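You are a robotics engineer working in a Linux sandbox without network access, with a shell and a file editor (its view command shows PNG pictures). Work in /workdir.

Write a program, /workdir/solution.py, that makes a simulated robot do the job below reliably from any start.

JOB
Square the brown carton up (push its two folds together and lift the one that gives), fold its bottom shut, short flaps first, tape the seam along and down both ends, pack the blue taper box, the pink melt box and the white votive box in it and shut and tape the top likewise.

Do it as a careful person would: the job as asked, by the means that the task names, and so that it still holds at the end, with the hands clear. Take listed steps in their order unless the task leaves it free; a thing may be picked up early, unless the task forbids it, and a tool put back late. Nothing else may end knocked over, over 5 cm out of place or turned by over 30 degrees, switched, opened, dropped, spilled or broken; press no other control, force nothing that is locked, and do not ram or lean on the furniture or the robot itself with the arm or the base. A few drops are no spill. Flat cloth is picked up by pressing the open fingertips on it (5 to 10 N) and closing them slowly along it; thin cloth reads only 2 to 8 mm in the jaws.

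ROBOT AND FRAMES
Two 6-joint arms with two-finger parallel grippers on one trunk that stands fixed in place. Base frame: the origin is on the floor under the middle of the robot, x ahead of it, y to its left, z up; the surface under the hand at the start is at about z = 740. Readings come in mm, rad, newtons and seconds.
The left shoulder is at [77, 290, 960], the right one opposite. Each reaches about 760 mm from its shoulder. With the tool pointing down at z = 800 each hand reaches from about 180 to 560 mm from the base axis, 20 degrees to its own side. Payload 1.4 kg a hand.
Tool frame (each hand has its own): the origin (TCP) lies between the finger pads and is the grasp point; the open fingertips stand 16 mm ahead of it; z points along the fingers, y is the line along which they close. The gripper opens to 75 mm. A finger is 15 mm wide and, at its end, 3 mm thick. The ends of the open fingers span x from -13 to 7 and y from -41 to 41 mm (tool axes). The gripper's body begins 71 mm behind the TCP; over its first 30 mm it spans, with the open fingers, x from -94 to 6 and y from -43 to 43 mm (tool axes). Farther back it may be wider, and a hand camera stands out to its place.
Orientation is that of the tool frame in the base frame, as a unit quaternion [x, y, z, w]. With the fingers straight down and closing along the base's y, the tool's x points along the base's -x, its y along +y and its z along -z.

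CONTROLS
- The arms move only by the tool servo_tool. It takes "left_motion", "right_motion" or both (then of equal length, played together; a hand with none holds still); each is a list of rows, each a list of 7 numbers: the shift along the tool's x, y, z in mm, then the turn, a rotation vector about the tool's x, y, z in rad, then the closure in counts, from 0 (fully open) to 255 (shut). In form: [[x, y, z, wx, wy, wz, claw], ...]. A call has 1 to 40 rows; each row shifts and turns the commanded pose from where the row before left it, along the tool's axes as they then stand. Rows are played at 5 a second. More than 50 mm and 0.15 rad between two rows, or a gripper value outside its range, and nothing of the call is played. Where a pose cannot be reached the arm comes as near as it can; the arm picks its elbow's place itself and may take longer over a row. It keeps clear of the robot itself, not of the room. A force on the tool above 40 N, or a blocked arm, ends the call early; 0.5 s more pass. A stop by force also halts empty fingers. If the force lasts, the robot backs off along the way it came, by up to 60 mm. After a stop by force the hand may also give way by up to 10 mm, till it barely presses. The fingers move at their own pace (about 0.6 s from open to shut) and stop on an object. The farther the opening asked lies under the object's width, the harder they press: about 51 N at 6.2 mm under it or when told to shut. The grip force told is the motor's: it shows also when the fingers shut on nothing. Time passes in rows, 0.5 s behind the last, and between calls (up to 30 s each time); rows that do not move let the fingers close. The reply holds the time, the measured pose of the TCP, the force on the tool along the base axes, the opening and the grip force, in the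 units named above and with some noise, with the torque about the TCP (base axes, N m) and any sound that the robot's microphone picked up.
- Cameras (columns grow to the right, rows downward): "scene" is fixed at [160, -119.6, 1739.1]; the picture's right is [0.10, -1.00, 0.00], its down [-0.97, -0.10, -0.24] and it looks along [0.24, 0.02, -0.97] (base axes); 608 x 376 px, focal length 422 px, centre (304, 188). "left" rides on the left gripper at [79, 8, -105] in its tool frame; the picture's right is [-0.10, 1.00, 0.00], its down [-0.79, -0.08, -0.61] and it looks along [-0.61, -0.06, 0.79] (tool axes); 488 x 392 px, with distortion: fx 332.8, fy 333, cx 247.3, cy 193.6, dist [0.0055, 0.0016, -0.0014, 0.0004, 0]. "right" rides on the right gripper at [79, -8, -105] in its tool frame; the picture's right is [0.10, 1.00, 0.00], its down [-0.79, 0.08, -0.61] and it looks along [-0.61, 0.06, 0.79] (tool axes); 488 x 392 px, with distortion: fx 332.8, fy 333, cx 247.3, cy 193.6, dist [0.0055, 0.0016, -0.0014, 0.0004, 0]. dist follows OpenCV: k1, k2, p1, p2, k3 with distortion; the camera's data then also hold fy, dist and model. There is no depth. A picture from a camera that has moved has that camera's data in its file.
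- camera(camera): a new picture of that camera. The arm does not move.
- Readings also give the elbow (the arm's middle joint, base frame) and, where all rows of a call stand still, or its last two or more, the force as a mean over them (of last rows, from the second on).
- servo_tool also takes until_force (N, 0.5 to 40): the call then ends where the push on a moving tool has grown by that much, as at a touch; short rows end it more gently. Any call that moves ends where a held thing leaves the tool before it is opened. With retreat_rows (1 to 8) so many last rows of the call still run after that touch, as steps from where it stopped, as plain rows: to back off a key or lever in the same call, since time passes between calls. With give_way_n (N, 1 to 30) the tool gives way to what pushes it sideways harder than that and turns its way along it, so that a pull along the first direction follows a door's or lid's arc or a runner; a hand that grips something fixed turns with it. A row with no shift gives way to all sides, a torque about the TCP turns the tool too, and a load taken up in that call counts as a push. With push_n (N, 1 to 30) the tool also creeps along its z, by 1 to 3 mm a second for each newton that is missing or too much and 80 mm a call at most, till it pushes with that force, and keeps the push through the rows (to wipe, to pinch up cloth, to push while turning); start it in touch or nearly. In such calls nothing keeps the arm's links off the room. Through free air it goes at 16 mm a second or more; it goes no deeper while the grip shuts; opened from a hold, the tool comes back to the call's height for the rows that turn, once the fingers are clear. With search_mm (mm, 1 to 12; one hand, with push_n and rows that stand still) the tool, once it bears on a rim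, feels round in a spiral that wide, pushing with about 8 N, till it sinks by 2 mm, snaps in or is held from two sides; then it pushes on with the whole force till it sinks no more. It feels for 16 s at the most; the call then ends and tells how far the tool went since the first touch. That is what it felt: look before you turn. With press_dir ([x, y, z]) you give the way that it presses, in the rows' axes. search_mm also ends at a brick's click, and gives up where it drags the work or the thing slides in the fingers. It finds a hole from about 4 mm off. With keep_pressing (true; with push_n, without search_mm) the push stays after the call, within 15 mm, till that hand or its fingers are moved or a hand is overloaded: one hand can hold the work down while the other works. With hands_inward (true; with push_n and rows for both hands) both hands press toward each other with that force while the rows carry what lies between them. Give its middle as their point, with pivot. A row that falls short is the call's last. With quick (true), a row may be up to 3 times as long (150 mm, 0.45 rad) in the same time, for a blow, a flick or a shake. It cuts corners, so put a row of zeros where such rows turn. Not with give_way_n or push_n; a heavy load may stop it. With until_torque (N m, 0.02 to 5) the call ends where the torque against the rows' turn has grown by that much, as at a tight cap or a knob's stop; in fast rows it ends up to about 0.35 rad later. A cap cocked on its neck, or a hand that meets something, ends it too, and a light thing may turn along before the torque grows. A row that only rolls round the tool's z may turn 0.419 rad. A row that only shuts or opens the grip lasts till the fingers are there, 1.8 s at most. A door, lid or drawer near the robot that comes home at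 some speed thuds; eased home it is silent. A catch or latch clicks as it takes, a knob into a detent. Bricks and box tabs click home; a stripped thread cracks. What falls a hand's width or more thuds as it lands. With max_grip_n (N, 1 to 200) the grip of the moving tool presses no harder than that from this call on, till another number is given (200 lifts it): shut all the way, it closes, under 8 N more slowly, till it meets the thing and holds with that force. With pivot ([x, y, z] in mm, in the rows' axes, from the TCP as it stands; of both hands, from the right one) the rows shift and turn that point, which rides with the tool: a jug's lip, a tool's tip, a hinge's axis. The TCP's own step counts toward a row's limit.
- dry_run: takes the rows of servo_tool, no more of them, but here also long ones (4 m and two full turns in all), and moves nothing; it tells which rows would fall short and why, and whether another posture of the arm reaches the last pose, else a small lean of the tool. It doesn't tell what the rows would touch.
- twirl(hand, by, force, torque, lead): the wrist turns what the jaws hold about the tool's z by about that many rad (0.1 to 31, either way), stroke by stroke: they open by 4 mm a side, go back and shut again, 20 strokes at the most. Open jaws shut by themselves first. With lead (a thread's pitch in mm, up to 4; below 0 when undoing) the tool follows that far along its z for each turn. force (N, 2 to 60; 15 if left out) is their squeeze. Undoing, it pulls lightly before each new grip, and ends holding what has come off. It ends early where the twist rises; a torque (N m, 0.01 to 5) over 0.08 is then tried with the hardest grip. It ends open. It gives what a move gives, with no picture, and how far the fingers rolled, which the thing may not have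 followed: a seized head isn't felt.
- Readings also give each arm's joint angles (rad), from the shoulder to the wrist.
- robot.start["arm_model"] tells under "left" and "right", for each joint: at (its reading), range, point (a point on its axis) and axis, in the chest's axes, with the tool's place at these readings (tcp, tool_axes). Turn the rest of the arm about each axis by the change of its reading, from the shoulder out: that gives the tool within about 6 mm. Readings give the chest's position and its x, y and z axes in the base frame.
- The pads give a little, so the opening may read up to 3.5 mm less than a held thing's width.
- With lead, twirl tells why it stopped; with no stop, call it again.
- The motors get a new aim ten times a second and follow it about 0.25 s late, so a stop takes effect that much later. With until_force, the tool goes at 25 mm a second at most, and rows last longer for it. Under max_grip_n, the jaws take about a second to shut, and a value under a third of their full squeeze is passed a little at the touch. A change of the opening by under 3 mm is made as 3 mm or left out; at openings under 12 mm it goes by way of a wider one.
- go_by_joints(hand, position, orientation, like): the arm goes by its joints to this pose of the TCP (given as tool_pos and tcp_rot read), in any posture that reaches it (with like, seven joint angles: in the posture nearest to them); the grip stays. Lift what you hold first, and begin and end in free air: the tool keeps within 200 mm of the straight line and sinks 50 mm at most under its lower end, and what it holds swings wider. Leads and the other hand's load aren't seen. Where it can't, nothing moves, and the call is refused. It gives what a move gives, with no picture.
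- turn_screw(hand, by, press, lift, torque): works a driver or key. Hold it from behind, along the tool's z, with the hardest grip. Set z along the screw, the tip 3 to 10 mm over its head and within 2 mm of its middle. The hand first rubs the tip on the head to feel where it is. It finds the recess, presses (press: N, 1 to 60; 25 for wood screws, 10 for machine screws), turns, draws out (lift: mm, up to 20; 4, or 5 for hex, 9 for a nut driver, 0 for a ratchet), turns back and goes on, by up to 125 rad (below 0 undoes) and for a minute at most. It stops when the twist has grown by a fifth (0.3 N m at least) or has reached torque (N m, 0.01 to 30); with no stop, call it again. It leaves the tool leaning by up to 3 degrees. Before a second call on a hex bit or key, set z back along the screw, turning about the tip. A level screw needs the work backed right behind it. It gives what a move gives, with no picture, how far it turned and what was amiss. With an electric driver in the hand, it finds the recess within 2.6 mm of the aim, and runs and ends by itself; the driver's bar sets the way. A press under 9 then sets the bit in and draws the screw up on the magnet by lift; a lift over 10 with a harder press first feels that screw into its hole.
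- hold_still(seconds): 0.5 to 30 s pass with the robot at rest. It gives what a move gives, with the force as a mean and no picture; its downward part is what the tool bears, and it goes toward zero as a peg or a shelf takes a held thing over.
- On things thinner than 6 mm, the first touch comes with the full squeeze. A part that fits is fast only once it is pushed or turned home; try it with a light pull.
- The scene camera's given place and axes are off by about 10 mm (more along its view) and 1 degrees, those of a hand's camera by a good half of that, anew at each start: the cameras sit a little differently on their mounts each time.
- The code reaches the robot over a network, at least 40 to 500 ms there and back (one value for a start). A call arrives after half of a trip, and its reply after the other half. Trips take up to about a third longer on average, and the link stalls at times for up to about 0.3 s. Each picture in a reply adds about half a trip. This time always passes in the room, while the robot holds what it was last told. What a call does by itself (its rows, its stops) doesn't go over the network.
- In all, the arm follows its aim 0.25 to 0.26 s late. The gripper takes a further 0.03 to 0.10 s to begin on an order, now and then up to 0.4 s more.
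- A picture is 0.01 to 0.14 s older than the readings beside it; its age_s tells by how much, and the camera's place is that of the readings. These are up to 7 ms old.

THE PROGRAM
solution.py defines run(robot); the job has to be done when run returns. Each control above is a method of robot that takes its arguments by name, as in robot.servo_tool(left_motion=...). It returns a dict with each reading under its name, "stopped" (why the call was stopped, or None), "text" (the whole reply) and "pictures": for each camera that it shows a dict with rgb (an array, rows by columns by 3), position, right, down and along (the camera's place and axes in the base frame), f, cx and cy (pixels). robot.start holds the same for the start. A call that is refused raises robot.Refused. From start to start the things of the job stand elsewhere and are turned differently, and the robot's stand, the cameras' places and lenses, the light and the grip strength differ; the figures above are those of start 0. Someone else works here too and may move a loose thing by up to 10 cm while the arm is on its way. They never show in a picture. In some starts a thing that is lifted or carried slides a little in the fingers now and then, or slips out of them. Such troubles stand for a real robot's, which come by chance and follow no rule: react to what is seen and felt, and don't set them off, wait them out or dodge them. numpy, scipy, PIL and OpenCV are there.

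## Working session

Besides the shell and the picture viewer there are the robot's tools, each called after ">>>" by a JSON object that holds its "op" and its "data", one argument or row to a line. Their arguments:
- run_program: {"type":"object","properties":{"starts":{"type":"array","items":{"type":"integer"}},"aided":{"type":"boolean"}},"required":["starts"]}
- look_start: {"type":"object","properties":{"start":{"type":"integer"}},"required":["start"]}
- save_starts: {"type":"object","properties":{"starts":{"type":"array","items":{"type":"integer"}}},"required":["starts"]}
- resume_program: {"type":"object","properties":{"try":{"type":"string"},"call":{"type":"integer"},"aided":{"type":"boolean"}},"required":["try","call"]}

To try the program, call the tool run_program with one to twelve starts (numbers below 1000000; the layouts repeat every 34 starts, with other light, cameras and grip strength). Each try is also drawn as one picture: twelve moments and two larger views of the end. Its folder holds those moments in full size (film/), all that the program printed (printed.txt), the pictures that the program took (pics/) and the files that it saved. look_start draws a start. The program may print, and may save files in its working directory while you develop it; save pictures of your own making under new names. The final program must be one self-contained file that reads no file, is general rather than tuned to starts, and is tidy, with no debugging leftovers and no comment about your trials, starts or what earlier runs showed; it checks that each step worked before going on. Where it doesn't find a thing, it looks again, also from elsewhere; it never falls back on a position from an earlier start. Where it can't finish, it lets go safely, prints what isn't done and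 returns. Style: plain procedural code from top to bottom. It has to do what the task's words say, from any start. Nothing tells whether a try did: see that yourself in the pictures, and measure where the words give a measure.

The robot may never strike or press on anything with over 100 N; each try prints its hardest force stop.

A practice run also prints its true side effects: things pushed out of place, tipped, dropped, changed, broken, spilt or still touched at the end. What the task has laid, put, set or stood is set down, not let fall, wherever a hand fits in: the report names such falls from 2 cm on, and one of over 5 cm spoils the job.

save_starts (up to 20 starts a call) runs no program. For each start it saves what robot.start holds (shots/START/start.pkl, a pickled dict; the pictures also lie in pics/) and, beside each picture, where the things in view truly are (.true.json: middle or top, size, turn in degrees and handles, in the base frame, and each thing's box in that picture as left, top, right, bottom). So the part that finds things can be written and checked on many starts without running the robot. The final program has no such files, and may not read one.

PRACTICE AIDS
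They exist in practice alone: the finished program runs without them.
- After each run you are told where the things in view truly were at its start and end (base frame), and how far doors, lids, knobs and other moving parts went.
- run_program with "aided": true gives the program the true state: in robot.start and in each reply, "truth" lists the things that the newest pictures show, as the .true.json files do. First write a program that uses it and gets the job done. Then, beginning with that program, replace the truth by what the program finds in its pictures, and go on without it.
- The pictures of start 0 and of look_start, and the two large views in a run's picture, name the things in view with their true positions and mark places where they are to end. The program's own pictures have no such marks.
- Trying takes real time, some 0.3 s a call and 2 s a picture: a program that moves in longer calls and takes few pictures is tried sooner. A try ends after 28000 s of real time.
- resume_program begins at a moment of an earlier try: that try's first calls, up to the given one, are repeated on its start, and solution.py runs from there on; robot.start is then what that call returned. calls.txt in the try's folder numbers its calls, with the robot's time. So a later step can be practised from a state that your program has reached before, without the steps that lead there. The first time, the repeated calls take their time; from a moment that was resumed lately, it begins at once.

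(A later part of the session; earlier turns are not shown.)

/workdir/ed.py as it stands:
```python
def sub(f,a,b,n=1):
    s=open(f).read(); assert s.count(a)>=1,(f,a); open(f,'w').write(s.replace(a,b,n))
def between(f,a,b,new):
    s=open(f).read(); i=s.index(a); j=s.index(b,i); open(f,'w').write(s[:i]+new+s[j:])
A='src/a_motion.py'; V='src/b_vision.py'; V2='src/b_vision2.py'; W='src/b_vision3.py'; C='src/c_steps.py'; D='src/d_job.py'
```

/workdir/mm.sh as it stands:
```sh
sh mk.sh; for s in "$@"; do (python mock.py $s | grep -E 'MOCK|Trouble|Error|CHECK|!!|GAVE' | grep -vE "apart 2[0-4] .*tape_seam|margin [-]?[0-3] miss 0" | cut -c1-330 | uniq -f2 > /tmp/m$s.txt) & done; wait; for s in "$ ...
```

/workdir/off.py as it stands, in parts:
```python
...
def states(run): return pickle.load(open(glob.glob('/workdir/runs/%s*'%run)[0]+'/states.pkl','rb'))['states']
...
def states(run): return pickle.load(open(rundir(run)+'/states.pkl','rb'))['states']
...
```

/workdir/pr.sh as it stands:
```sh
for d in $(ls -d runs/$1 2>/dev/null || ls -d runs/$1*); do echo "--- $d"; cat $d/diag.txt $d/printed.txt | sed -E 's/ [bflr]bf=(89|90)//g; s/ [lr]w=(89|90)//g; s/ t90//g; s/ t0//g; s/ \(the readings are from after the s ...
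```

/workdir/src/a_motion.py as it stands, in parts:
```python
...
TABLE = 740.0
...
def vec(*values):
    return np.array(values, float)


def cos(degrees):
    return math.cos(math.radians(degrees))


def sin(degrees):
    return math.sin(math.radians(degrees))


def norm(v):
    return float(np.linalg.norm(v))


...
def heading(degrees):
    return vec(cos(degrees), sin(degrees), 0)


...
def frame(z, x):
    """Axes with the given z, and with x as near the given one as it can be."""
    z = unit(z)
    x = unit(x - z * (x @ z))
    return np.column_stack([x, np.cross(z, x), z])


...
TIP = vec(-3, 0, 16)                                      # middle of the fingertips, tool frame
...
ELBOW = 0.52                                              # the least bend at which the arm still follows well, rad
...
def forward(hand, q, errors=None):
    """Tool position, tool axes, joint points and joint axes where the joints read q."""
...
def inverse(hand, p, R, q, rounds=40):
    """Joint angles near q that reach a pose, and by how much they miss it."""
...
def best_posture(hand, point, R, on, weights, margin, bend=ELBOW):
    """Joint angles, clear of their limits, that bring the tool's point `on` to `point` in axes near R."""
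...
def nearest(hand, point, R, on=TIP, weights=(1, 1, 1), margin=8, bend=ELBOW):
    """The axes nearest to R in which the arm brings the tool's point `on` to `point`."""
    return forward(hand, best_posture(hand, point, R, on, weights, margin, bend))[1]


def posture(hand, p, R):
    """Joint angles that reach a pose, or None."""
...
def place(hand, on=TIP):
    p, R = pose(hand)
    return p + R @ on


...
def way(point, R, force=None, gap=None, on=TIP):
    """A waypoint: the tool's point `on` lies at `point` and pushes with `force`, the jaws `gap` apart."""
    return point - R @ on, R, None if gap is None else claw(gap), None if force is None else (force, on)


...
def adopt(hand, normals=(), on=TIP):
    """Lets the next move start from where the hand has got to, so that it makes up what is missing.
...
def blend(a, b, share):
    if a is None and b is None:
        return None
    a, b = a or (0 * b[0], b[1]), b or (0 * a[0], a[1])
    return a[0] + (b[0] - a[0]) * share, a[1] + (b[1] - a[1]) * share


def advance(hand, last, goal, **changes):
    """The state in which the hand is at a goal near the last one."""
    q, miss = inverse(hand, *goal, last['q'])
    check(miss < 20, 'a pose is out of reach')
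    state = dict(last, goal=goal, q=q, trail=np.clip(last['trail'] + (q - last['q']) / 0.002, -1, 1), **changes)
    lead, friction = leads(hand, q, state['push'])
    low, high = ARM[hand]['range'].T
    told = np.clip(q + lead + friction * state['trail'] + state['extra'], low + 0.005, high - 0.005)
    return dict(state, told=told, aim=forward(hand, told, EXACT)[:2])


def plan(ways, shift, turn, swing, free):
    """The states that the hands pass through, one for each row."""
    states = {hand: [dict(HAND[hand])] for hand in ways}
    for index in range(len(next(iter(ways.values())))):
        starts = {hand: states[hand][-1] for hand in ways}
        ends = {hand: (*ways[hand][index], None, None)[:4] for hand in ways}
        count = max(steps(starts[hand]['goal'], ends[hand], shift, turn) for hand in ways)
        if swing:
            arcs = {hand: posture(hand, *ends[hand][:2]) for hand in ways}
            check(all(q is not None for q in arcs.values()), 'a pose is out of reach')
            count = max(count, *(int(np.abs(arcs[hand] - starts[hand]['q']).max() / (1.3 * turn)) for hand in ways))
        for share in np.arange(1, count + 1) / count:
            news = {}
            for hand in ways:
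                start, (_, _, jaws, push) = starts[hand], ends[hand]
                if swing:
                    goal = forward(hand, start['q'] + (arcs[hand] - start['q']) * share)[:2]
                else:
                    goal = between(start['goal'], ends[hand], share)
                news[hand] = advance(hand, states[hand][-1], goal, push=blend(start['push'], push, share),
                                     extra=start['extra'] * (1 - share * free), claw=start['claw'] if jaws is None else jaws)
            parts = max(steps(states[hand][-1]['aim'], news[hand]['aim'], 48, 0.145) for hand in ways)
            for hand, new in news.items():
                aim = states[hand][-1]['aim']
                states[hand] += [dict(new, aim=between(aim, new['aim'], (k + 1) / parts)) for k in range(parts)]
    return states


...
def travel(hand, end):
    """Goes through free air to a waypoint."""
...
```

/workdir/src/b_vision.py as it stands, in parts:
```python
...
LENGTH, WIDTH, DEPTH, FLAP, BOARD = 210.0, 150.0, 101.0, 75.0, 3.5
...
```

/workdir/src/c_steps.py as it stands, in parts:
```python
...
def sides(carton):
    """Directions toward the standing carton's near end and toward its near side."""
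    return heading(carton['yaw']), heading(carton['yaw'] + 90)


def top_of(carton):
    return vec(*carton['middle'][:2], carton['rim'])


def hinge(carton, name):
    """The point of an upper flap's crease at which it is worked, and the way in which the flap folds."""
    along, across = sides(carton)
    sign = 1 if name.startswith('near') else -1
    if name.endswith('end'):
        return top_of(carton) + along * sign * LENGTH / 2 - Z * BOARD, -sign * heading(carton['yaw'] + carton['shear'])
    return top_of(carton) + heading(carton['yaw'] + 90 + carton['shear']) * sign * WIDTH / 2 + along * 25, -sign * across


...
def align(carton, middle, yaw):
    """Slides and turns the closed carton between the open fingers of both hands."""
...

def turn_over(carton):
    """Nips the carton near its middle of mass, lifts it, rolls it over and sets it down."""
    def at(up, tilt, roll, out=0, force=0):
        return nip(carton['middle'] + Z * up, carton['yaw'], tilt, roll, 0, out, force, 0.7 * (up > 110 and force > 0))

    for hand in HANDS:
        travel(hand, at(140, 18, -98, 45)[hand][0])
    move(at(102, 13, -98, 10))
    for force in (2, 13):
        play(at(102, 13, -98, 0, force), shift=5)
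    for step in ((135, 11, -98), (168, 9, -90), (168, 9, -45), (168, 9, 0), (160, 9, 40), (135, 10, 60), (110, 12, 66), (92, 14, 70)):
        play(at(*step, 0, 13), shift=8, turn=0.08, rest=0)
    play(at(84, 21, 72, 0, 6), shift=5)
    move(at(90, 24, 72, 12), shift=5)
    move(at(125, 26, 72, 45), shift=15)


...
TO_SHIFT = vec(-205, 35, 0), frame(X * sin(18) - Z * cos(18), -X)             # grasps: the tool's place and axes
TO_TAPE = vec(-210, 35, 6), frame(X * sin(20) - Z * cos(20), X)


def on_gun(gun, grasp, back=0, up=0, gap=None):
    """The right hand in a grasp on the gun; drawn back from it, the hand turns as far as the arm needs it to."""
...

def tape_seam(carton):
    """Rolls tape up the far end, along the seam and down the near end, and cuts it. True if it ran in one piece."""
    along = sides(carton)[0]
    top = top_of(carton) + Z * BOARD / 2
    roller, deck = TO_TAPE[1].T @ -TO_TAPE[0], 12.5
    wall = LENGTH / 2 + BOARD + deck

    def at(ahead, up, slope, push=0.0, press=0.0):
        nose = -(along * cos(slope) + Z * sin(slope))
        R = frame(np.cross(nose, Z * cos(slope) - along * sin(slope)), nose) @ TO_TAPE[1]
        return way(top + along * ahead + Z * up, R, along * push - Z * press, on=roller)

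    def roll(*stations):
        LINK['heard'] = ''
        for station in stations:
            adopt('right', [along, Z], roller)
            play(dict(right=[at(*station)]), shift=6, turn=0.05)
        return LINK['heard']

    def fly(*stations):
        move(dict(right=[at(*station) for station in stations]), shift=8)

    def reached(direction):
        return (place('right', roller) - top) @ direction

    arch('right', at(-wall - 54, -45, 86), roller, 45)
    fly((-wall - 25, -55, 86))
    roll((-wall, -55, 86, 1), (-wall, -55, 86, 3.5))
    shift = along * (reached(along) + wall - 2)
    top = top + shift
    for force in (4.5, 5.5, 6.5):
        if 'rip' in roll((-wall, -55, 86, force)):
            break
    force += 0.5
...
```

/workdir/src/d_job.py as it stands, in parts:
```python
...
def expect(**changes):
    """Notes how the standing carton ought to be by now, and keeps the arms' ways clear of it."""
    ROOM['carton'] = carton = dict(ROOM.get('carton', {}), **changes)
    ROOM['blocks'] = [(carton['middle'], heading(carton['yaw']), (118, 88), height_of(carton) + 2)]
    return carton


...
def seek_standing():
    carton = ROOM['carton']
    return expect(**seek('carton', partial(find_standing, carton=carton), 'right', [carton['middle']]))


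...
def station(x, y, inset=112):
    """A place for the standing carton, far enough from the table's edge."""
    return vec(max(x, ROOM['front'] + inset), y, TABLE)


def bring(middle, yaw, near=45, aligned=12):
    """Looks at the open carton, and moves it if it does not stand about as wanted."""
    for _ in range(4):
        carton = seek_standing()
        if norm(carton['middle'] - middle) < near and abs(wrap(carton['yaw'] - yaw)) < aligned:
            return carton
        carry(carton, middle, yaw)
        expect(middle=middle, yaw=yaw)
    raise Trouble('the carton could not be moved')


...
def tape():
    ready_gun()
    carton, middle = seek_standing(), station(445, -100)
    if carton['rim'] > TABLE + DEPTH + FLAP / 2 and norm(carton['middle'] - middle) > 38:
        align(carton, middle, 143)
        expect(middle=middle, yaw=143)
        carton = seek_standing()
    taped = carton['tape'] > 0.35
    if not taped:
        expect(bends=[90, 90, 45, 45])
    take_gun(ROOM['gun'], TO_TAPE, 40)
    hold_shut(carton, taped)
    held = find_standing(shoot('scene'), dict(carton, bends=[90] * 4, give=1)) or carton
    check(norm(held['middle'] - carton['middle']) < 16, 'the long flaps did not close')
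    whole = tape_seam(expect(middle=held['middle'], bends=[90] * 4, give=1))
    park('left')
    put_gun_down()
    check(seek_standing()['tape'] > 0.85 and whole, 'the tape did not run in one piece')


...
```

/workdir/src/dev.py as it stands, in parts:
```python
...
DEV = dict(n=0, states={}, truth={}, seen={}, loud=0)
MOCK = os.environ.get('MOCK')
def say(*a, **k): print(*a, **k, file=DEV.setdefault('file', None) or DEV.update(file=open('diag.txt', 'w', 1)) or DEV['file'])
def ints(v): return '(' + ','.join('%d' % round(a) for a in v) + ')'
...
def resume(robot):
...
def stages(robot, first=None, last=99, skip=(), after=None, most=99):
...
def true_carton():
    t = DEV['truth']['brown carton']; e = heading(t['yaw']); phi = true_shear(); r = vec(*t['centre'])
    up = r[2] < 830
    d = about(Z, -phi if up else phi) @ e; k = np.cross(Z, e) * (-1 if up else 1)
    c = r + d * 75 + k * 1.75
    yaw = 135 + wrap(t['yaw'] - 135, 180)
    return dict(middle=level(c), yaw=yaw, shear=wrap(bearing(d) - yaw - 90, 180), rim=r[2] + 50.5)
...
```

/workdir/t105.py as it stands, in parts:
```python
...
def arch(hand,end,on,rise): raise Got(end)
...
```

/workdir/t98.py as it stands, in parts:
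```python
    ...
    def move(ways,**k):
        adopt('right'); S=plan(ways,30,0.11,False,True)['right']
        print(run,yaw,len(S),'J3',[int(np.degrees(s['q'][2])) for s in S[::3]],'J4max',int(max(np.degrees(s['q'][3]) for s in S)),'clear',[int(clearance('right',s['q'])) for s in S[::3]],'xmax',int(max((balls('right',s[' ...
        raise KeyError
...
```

```bash
cd /workdir && cat > e7.py <<'E'
exec(open('ed.py').read())
sub(A,'''def advance(hand, last, goal, **changes):
    """The state in which the hand is at a goal near the last one."""
    q, miss = inverse(hand, *goal, last['q'])
''','''def advance(hand, last, goal, near, **changes):
    """The state that follows the last one, with the hand at a goal and its joints near the given angles."""
    q, miss = inverse(hand, *goal, near)
''')
sub(A,'''                start, (_, _, jaws, push) = starts[hand], ends[hand]
                if swing:
                    goal = forward(hand, start['q'] + (arcs[hand] - start['q']) * share)[:2]
                else:
                    goal = between(start['goal'], ends[hand], share)
                news[hand] = advance(hand, states[hand][-1], goal, push=blend(start['push'], push, share),
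''','''                start, last, (_, _, jaws, push) = starts[hand], states[hand][-1], ends[hand]
                near = start['q'] + (arcs[hand] - start['q']) * share if swing else last['q']
                goal = forward(hand, near)[:2] if swing else between(start['goal'], ends[hand], share)
                news[hand] = advance(hand, last, goal, near, push=blend(start['push'], push, share),
''')
sub(C,'''def turn_over(carton):''','''def push_back(carton, goal):
    """Pushes the closed carton across with the open left fingers on its far side, which also squares it to them."""
    def at(carton, out, up=0):
        across = sides(carton)[1]
        point = carton['middle'] - across * (WIDTH / 2 + BOARD + 9 + out) + Z * (0.55 * (carton['rim'] - TABLE) + up)
        return way(point, nearest('left', point, frame(across * sin(20) - Z * cos(20), across)), gap=72)

    travel('left', at(carton, 45, 60))
    move(dict(left=[at(carton, 18)]))
    move(dict(left=[at(carton, 0), at(goal, 0)]), shift=8, turn=0.04)
    move(dict(left=[at(goal, 20), at(goal, 50, 70)]), rest=0)


def turn_over(carton):''')
sub(C,'''def tape_seam(carton):
    """Rolls tape up the far end, along the seam and down the near end, and cuts it. True if it ran in one piece."""
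    along = sides(carton)[0]
    top = top_of(carton) + Z * BOARD / 2
    roller, deck = TO_TAPE[1].T @ -TO_TAPE[0], 12.5
    wall = LENGTH / 2 + BOARD + deck

    def at(ahead, up, slope, push=0.0, press=0.0):
        nose = -(along * cos(slope) + Z * sin(slope))
        R = frame(np.cross(nose, Z * cos(slope) - along * sin(slope)), nose) @ TO_TAPE[1]
        return way(top + along * ahead + Z * up, R, along * push - Z * press, on=roller)
''','''def over_seam(top, along, ahead, up, slope, push=0.0, press=0.0):
    """A waypoint with the gun upright over the seam, its roller `ahead` and `up` from the top's middle."""
    nose = -(along * cos(slope) + Z * sin(slope))
    R = frame(np.cross(nose, Z * cos(slope) - along * sin(slope)), nose) @ TO_TAPE[1]
    return way(top + along * ahead + Z * up, R, along * push - Z * press, on=ROLLER)


def can_tape(carton):
    q = posture('right', *over_seam(top_of(carton), sides(carton)[0], *BEFORE_WALL)[:2])
    return q is not None and q[2] > ELBOW + 0.18


def tape_seam(carton):
    """Rolls tape up the far end, along the seam and down the near end, and cuts it. True if it ran in one piece."""
    along = sides(carton)[0]
    top, deck = top_of(carton) + Z * BOARD / 2, 12.5
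    wall = LENGTH / 2 + BOARD + deck

    def at(*station):
        return over_seam(top, along, *station)
''')
sub(C,"adopt('right', [along, Z], roller)","adopt('right', [along, Z], ROLLER)")
sub(C,"(place('right', roller) - top)","(place('right', ROLLER) - top)")
sub(C,"arch('right', at(-wall - 54, -45, 86), roller, 45)","arch('right', at(*BEFORE_WALL), ROLLER, 45)")
sub(C,'''TO_TAPE = vec(-210, 35, 6), frame(X * sin(20) - Z * cos(20), X)
''','''TO_TAPE = vec(-210, 35, 6), frame(X * sin(20) - Z * cos(20), X)
ROLLER = TO_TAPE[1].T @ -TO_TAPE[0]                                           # in the frame of the taping hand
BEFORE_WALL = -175, -45, 86                                                   # where taping begins: ahead, up, slope
''')
sub(D,'''    carton, middle = seek_standing(), station(445, -100)
    if carton['rim'] > TABLE + DEPTH + FLAP / 2 and norm(carton['middle'] - middle) > 38:
        align(carton, middle, 143)
        expect(middle=middle, yaw=143)
        carton = seek_standing()
''','''    carton = seek_standing()
    if not can_tape(carton):
        goal = dict(carton, middle=station(445, -100), yaw=140)
        push_back(carton, goal)
        expect(**goal)
        carton = seek_standing()
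''')
E
python3 e7.py && cat > body.py <<'E'
def body(robot):
    DEV['gun'] = 0; DEV['boxes'] = 0
    if MOCK: stages(robot, last=13)
    else: resume(robot)
    def show(t):
        c = seek_standing(); k = true_carton() if not MOCK else c; say('!! MOCK', t, ints(k['middle']), round(k['yaw']), round(k['shear']), can_tape(c)); return c
    def push():
        c = show('before'); goal = dict(c, middle=station(445, -100), yaw=140); push_back(c, goal); expect(**goal); return show('after')
    c = push()
    m = station(445, -100) + vec(36, 46, 0); align(c, m, 143); expect(middle=m, yaw=160)
    c = push()
    m = station(445, -100) + vec(45, 25, 0); align(c, m, 133); expect(middle=m, yaw=150)
    show('last')
    stages(robot, first=14, last=14)
E
sh mm.sh 12 4; sed -n 47,55p src/dev.py
```

```text
-- 12
MOCK deviations {'within_reach': 68, 'take_box': 7, 'lay_box': 0, 'hook_box': 49, 'drag_flat': 27, 'pin_lower_layer': 0, 'lift_off': 12, 'stroke': 24, 'crease_flap': 21, 'carry': 9}
!! MOCK before (469,-90,740) 143 0 True
!! MOCK after (462,-100,740) 140 0 True
!! MOCK before (498,-54,740) 160 0 False
!! MOCK after (462,-100,740) 140 0 True
!! MOCK last (507,-75,740) 150 0 False
MOCK deviations {'within_reach': 68, 'take_box': 7, 'lay_box': 0, 'hook_box': 49, 'drag_flat': 27, 'pin_lower_layer': 0, 'lift_off': 12, 'stroke': 24, 'crease_flap': 21, 'carry': 9, 'push_back': 23, 'align': 47, 'on_gun': 0, 'arch': 12, 'steady': 0}
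MOCK END, time 817
-- 4
MOCK deviations {'within_reach': 51, 'take_box': 0, 'lay_box': 0, 'hook_box': 42, 'drag_flat': 9, 'pin_lower_layer': 7, 'lift_off': 12, 'stroke': 24, 'crease_flap': 21, 'carry': 9}
!! MOCK before (469,-90,740) 143 0 True
!! MOCK after (462,-100,740) 140 0 True
!! MOCK before (498,-54,740) 160 0 False
!! MOCK after (462,-100,740) 140 0 True
!! MOCK last (507,-75,740) 150 0 False
MOCK deviations {'within_reach': 51, 'take_box': 0, 'lay_box': 0, 'hook_box': 42, 'drag_flat': 9, 'pin_lower_layer': 7, 'lift_off': 12, 'stroke': 24, 'crease_flap': 21, 'carry': 9, 'push_back': 23, 'align': 46, 'on_gun': 0, 'arch': 12, 'steady': 0}
MOCK END, time 783
def resume(robot):
    if robot.start.get('time_s', 0) > 0:
        me = np.array(sig(robot.start)); best = None
        for f in sorted(glob.glob('/workdir/runs/*/marks.json'))[-400:]:
            for index, n, s in json.load(open(f)):
                d = np.abs(me - s) @ ([5] + [1] * 6)
                if best is None or d < best[0]: best = d, f.split('/')[-2], index, n
        print('resumed', best); begin(robot, best[1], best[3]); return best[2]
    begin(robot); return 0
```

```bash
cd /workdir && cat > t106.py <<'E'
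exec(open('off.py').read())
for mid,yaw in (((462,-100),140),((445,-100),140),((490,-54),143),((500,-62),147),((507,-75),150)):
    across=heading(yaw+90); along=heading(yaw)
    for out in (45,0):
        point=vec(*mid,TABLE)-across*(87.5+out)+Z*(97+60*(out>0)); R0=frame(across*sin(20)-Z*cos(20),across)
        q=best_posture('left',point,R0,TIP,(1,1,1),8); R=forward('left',q)[1]; B=np.array([along,across,Z])
        print(mid,yaw,out,'q',ints(np.degrees(q)),'y-axis',np.round(B@R[:,1],2),'z',np.round(B@R[:,2],2),'yaw err',round(math.degrees(math.asin(across@R[:,1]))))
E
python3 t106.py
```

```text
(462, -100) 140 45 q (21,64,30,70,70,81) y-axis [ 0.9  0.2 -0.3] z [-0.4  0.2 -0.9] yaw err 9
(462, -100) 140 0 q (26,70,30,69,70,82) y-axis [ 1.   0.1 -0.2] z [-0.2  0.3 -0.9] yaw err 7
(445, -100) 140 45 q (22,64,30,74,69,80) y-axis [ 0.9  0.1 -0.3] z [-0.3  0.3 -0.9] yaw err 8
(445, -100) 140 0 q (27,70,30,73,70,81) y-axis [ 1.   0.1 -0.2] z [-0.2  0.3 -0.9] yaw err 5
(490, -54) 143 45 q (16,64,30,71,70,78) y-axis [ 0.9  0.2 -0.3] z [-0.4  0.2 -0.9] yaw err 9
(490, -54) 143 0 q (20,70,30,71,70,80) y-axis [ 1.   0.1 -0.2] z [-0.2  0.3 -0.9] yaw err 6
(500, -62) 147 45 q (16,64,30,71,69,82) y-axis [ 0.9  0.1 -0.3] z [-0.3  0.3 -0.9] yaw err 9
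(500, -62) 147 0 q (20,70,30,70,70,84) y-axis [ 1.   0.1 -0.2] z [-0.2  0.3 -0.9] yaw err 6
(507, -75) 150 45 q (17,64,30,70,69,86) y-axis [ 0.9  0.1 -0.3] z [-0.3  0.3 -0.9] yaw err 9
(507, -75) 150 0 q (21,70,30,68,70,88) y-axis [ 1.   0.1 -0.2] z [-0.2  0.3 -0.9] yaw err 6
```

```bash
cd /workdir && sed -i 's/R0=frame(across\*sin(20)-Z\*cos(20),across)/R0=frame(across*0.4-along*0.6-Z,across)/' t106.py && python3 t106.py && cat > e8.py <<'E'
exec(open('ed.py').read())
sub(C,'''        across = sides(carton)[1]
        point = carton['middle'] - across * (WIDTH / 2 + BOARD + 9 + out)''','''        along, across = sides(carton)
        point = carton['middle'] - across * (WIDTH / 2 + BOARD + 9 + out)''')
sub(C,"frame(across * sin(20) - Z * cos(20), across)), gap=72)","frame(across * 0.4 - along * 0.6 - Z, across)), gap=75)")
E
python3 e8.py; sh mm.sh 12 | tail -3
```

```text
(462, -100) 140 45 q (19,55,51,51,62,70) y-axis [ 0.9 -0.  -0.5] z [-0.5  0.3 -0.8] yaw err 0
(462, -100) 140 0 q (24,53,69,33,64,75) y-axis [ 0.9 -0.  -0.5] z [-0.5  0.3 -0.8] yaw err 0
(445, -100) 140 45 q (20,50,61,46,62,71) y-axis [ 0.9 -0.  -0.5] z [-0.5  0.3 -0.8] yaw err 0
(445, -100) 140 0 q (25,49,76,29,64,76) y-axis [ 0.9 -0.  -0.5] z [-0.5  0.3 -0.8] yaw err 0
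(490, -54) 143 45 q (13,56,49,54,61,67) y-axis [ 0.9 -0.  -0.5] z [-0.5  0.3 -0.8] yaw err 0
(490, -54) 143 0 q (18,53,68,35,62,72) y-axis [ 0.9 -0.  -0.5] z [-0.5  0.3 -0.8] yaw err 0
(500, -62) 147 45 q (14,53,55,49,62,72) y-axis [ 0.9 -0.  -0.5] z [-0.5  0.3 -0.8] yaw err 0
(500, -62) 147 0 q (19,52,71,31,64,77) y-axis [ 0.9 -0.  -0.5] z [-0.5  0.3 -0.8] yaw err 0
(507, -75) 150 45 q (15,51,58,45,64,76) y-axis [ 0.9 -0.  -0.5] z [-0.5  0.3 -0.8] yaw err 0
(507, -75) 150 0 q (20,52,71,29,66,81) y-axis [ 0.9 -0.  -0.5] z [-0.5  0.3 -0.8] yaw err 0
!! MOCK last (507,-75,740) 150 0 False
MOCK deviations {'within_reach': 68, 'take_box': 7, 'lay_box': 0, 'hook_box': 49, 'drag_flat': 27, 'pin_lower_layer': 0, 'lift_off': 12, 'stroke': 24, 'crease_flap': 21, 'carry': 9, 'push_back': 0, 'align': 47, 'on_gun': 0, 'arch': 12, 'steady': 0}
MOCK END, time 818
```

>>> {"op": "resume_program", "data": {
  "try": "100_start151",
  "call": 270,
  "aided": true
}}

```text
start 151: the program ran to its end; ended at 1015 s after 128 calls; force stops 0; side effects: none; picture: runs/101_start151/film.png
truly, at the start (base frame, mm): brown carton middle [422.0, -120.0, 742.0], turned -102.0 degrees; blue taper box middle [394.0, 181.0, 753.0], turned 0.0 degrees; brown carton inside top [378.0, -110.0, 818.0], turned -102.0 degrees; pink melt box middle [386.0, 63.0, 757.0], turned -177.0 degrees; white votive box middle [553.0, 79.0, 760.0], turned 2.0 degrees; brown carton back bottom flap middle [303.0, -247.0, 751.0], turned to 0.0 degrees (shut 90.0, open 0.0); brown carton back wall middle [389.0, -266.0, 751.0], turned to 178.0 degrees (shut 90.0, open 0.0); brown carton front bottom flap middle [335.0, -101.0, 742.0], turned to 0.0 degrees (shut 90.0, open 0.0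); brown carton left bottom flap middle [345.0, -72.0, 748.0], turned to 0.0 degrees (shut 90.0, open 0.0); purple wax rosette middle [348.0, 286.0, 766.0], turned 132.0 degrees; brown carton back top flap middle [476.0, -285.0, 751.0], turned to 0.0 degrees (shut 90.0, open 0.0); brown carton left wall middle [428.0, -90.0, 748.0], turned to 2.0 degrees (shut 90.0, open 0.0); teal wax rosette middle [408.0, 286.0, 766.0], turned -154.0 degrees; brown carton front top flap middle [508.0, -139.0, 742.0], turned to 0.0 degrees (shut 90.0, open 0.0); brown carton left top flap middle [511.0, -109.0, 748.0], turned to 0.0 degrees (shut 90.0, open 0.0); plant board middle [408.0, 315.0, 750.0], turned -90.0 degrees
truly, at the end (base frame, mm): brown carton middle [529.0, -54.0, 866.0], turned 148.0 degrees; blue taper box middle [266.0, 532.0, 753.0], turned 90.0 degrees; brown carton inside top [488.0, -119.0, 911.0], turned 148.0 degrees; pink melt box middle [267.0, 373.0, 757.0], turned -91.0 degrees; white votive box middle [268.0, 229.0, 760.0], turned -89.0 degrees
truly, parts that move: brown carton back bottom flap turns from 90 (shut) to 0 (open) degrees: 0 at the start, -14.8 to 90.4 on the way, 90.2 at the end; brown carton back wall turns from 90 (shut) to 0 (open) degrees: 178 at the start, 45 to 178 on the way, 92.3 at the end; brown carton front bottom flap turns from 90 (shut) to 0 (open) degrees: 0 at the start, -0.2 to 90.3 on the way, 90.3 at the end; brown carton left bottom flap turns from 90 (shut) to 0 (open) degrees: 0 at the start, 0 to 160.6 on the way, 90.7 at the end; brown carton back top flap turns from 90 (shut) to 0 (open) degrees: 0 at the start, -2.9 to 4.5 on the way, 0.9 at the end; brown carton left wall turns from 90 (shut) to 0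 (open) degrees: 2 at the start, 2 to 135.1 on the way, 87.7 at the end; brown carton front top flap turns from 90 (shut) to 0 (open) degrees: 0 at the start, -2.4 to 6.2 on the way, 1.1 at the end; brown carton left top flap turns from 90 (shut) to 0 (open) degrees: 0 at the start, 0 to 0 on the way, -0 at the end
resumed (np.float64(1.0), '100_start151', 14, 270)
resumed (np.float64(1.0), '100_start151', 14, 270)
got to 15 troubles in [14]
```

```bash
cd /workdir; G='!!' sh pr.sh 101_start151 | head -40; wc -l src/*.py; cat mk.sh; cat mm.sh
```

```text
--- runs/101_start151
!! MOCK before (472,-65,740) 144 -3 True
!! MOCK after (448,-100,740) 140 -3 True
!! MOCK before (477,-49,740) 165 -3 False
!! MOCK after (464,-112,740) 148 -3 True
!! MOCK last (504,-78,740) 153 -3 False
!! #273 tape the bottom: a move fell short seek_gun:1541 seek:906 park:510
  510 src/a_motion.py
  229 src/b_vision.py
  110 src/b_vision2.py
   83 src/b_vision3.py
  567 src/c_steps.py
  326 src/d_job.py
  108 src/dev.py
   97 src/dev2.py
 2030 total
cat src/a_motion.py src/b_*.py src/c_steps.py src/d_*.py src/dev.py src/dev2.py body.py > solution.py && if [ -n "$1" ]; then python mock.py "$@" | grep -E 'MOCK|Trouble|Error|CHECK|!!|GAVE' | cut -c1-${W:-260} | tail -${T:-24}; fi
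sh mk.sh; for s in "$@"; do (python mock.py $s | grep -E 'MOCK|Trouble|Error|CHECK|!!|GAVE' | grep -vE "apart 2[0-4] .*tape_seam|margin [-]?[0-3] miss 0" | cut -c1-330 | uniq -f2 > /tmp/m$s.txt) & done; wait; for s in "$@"; do echo "-- $s"; cat /tmp/m$s.txt; done
```

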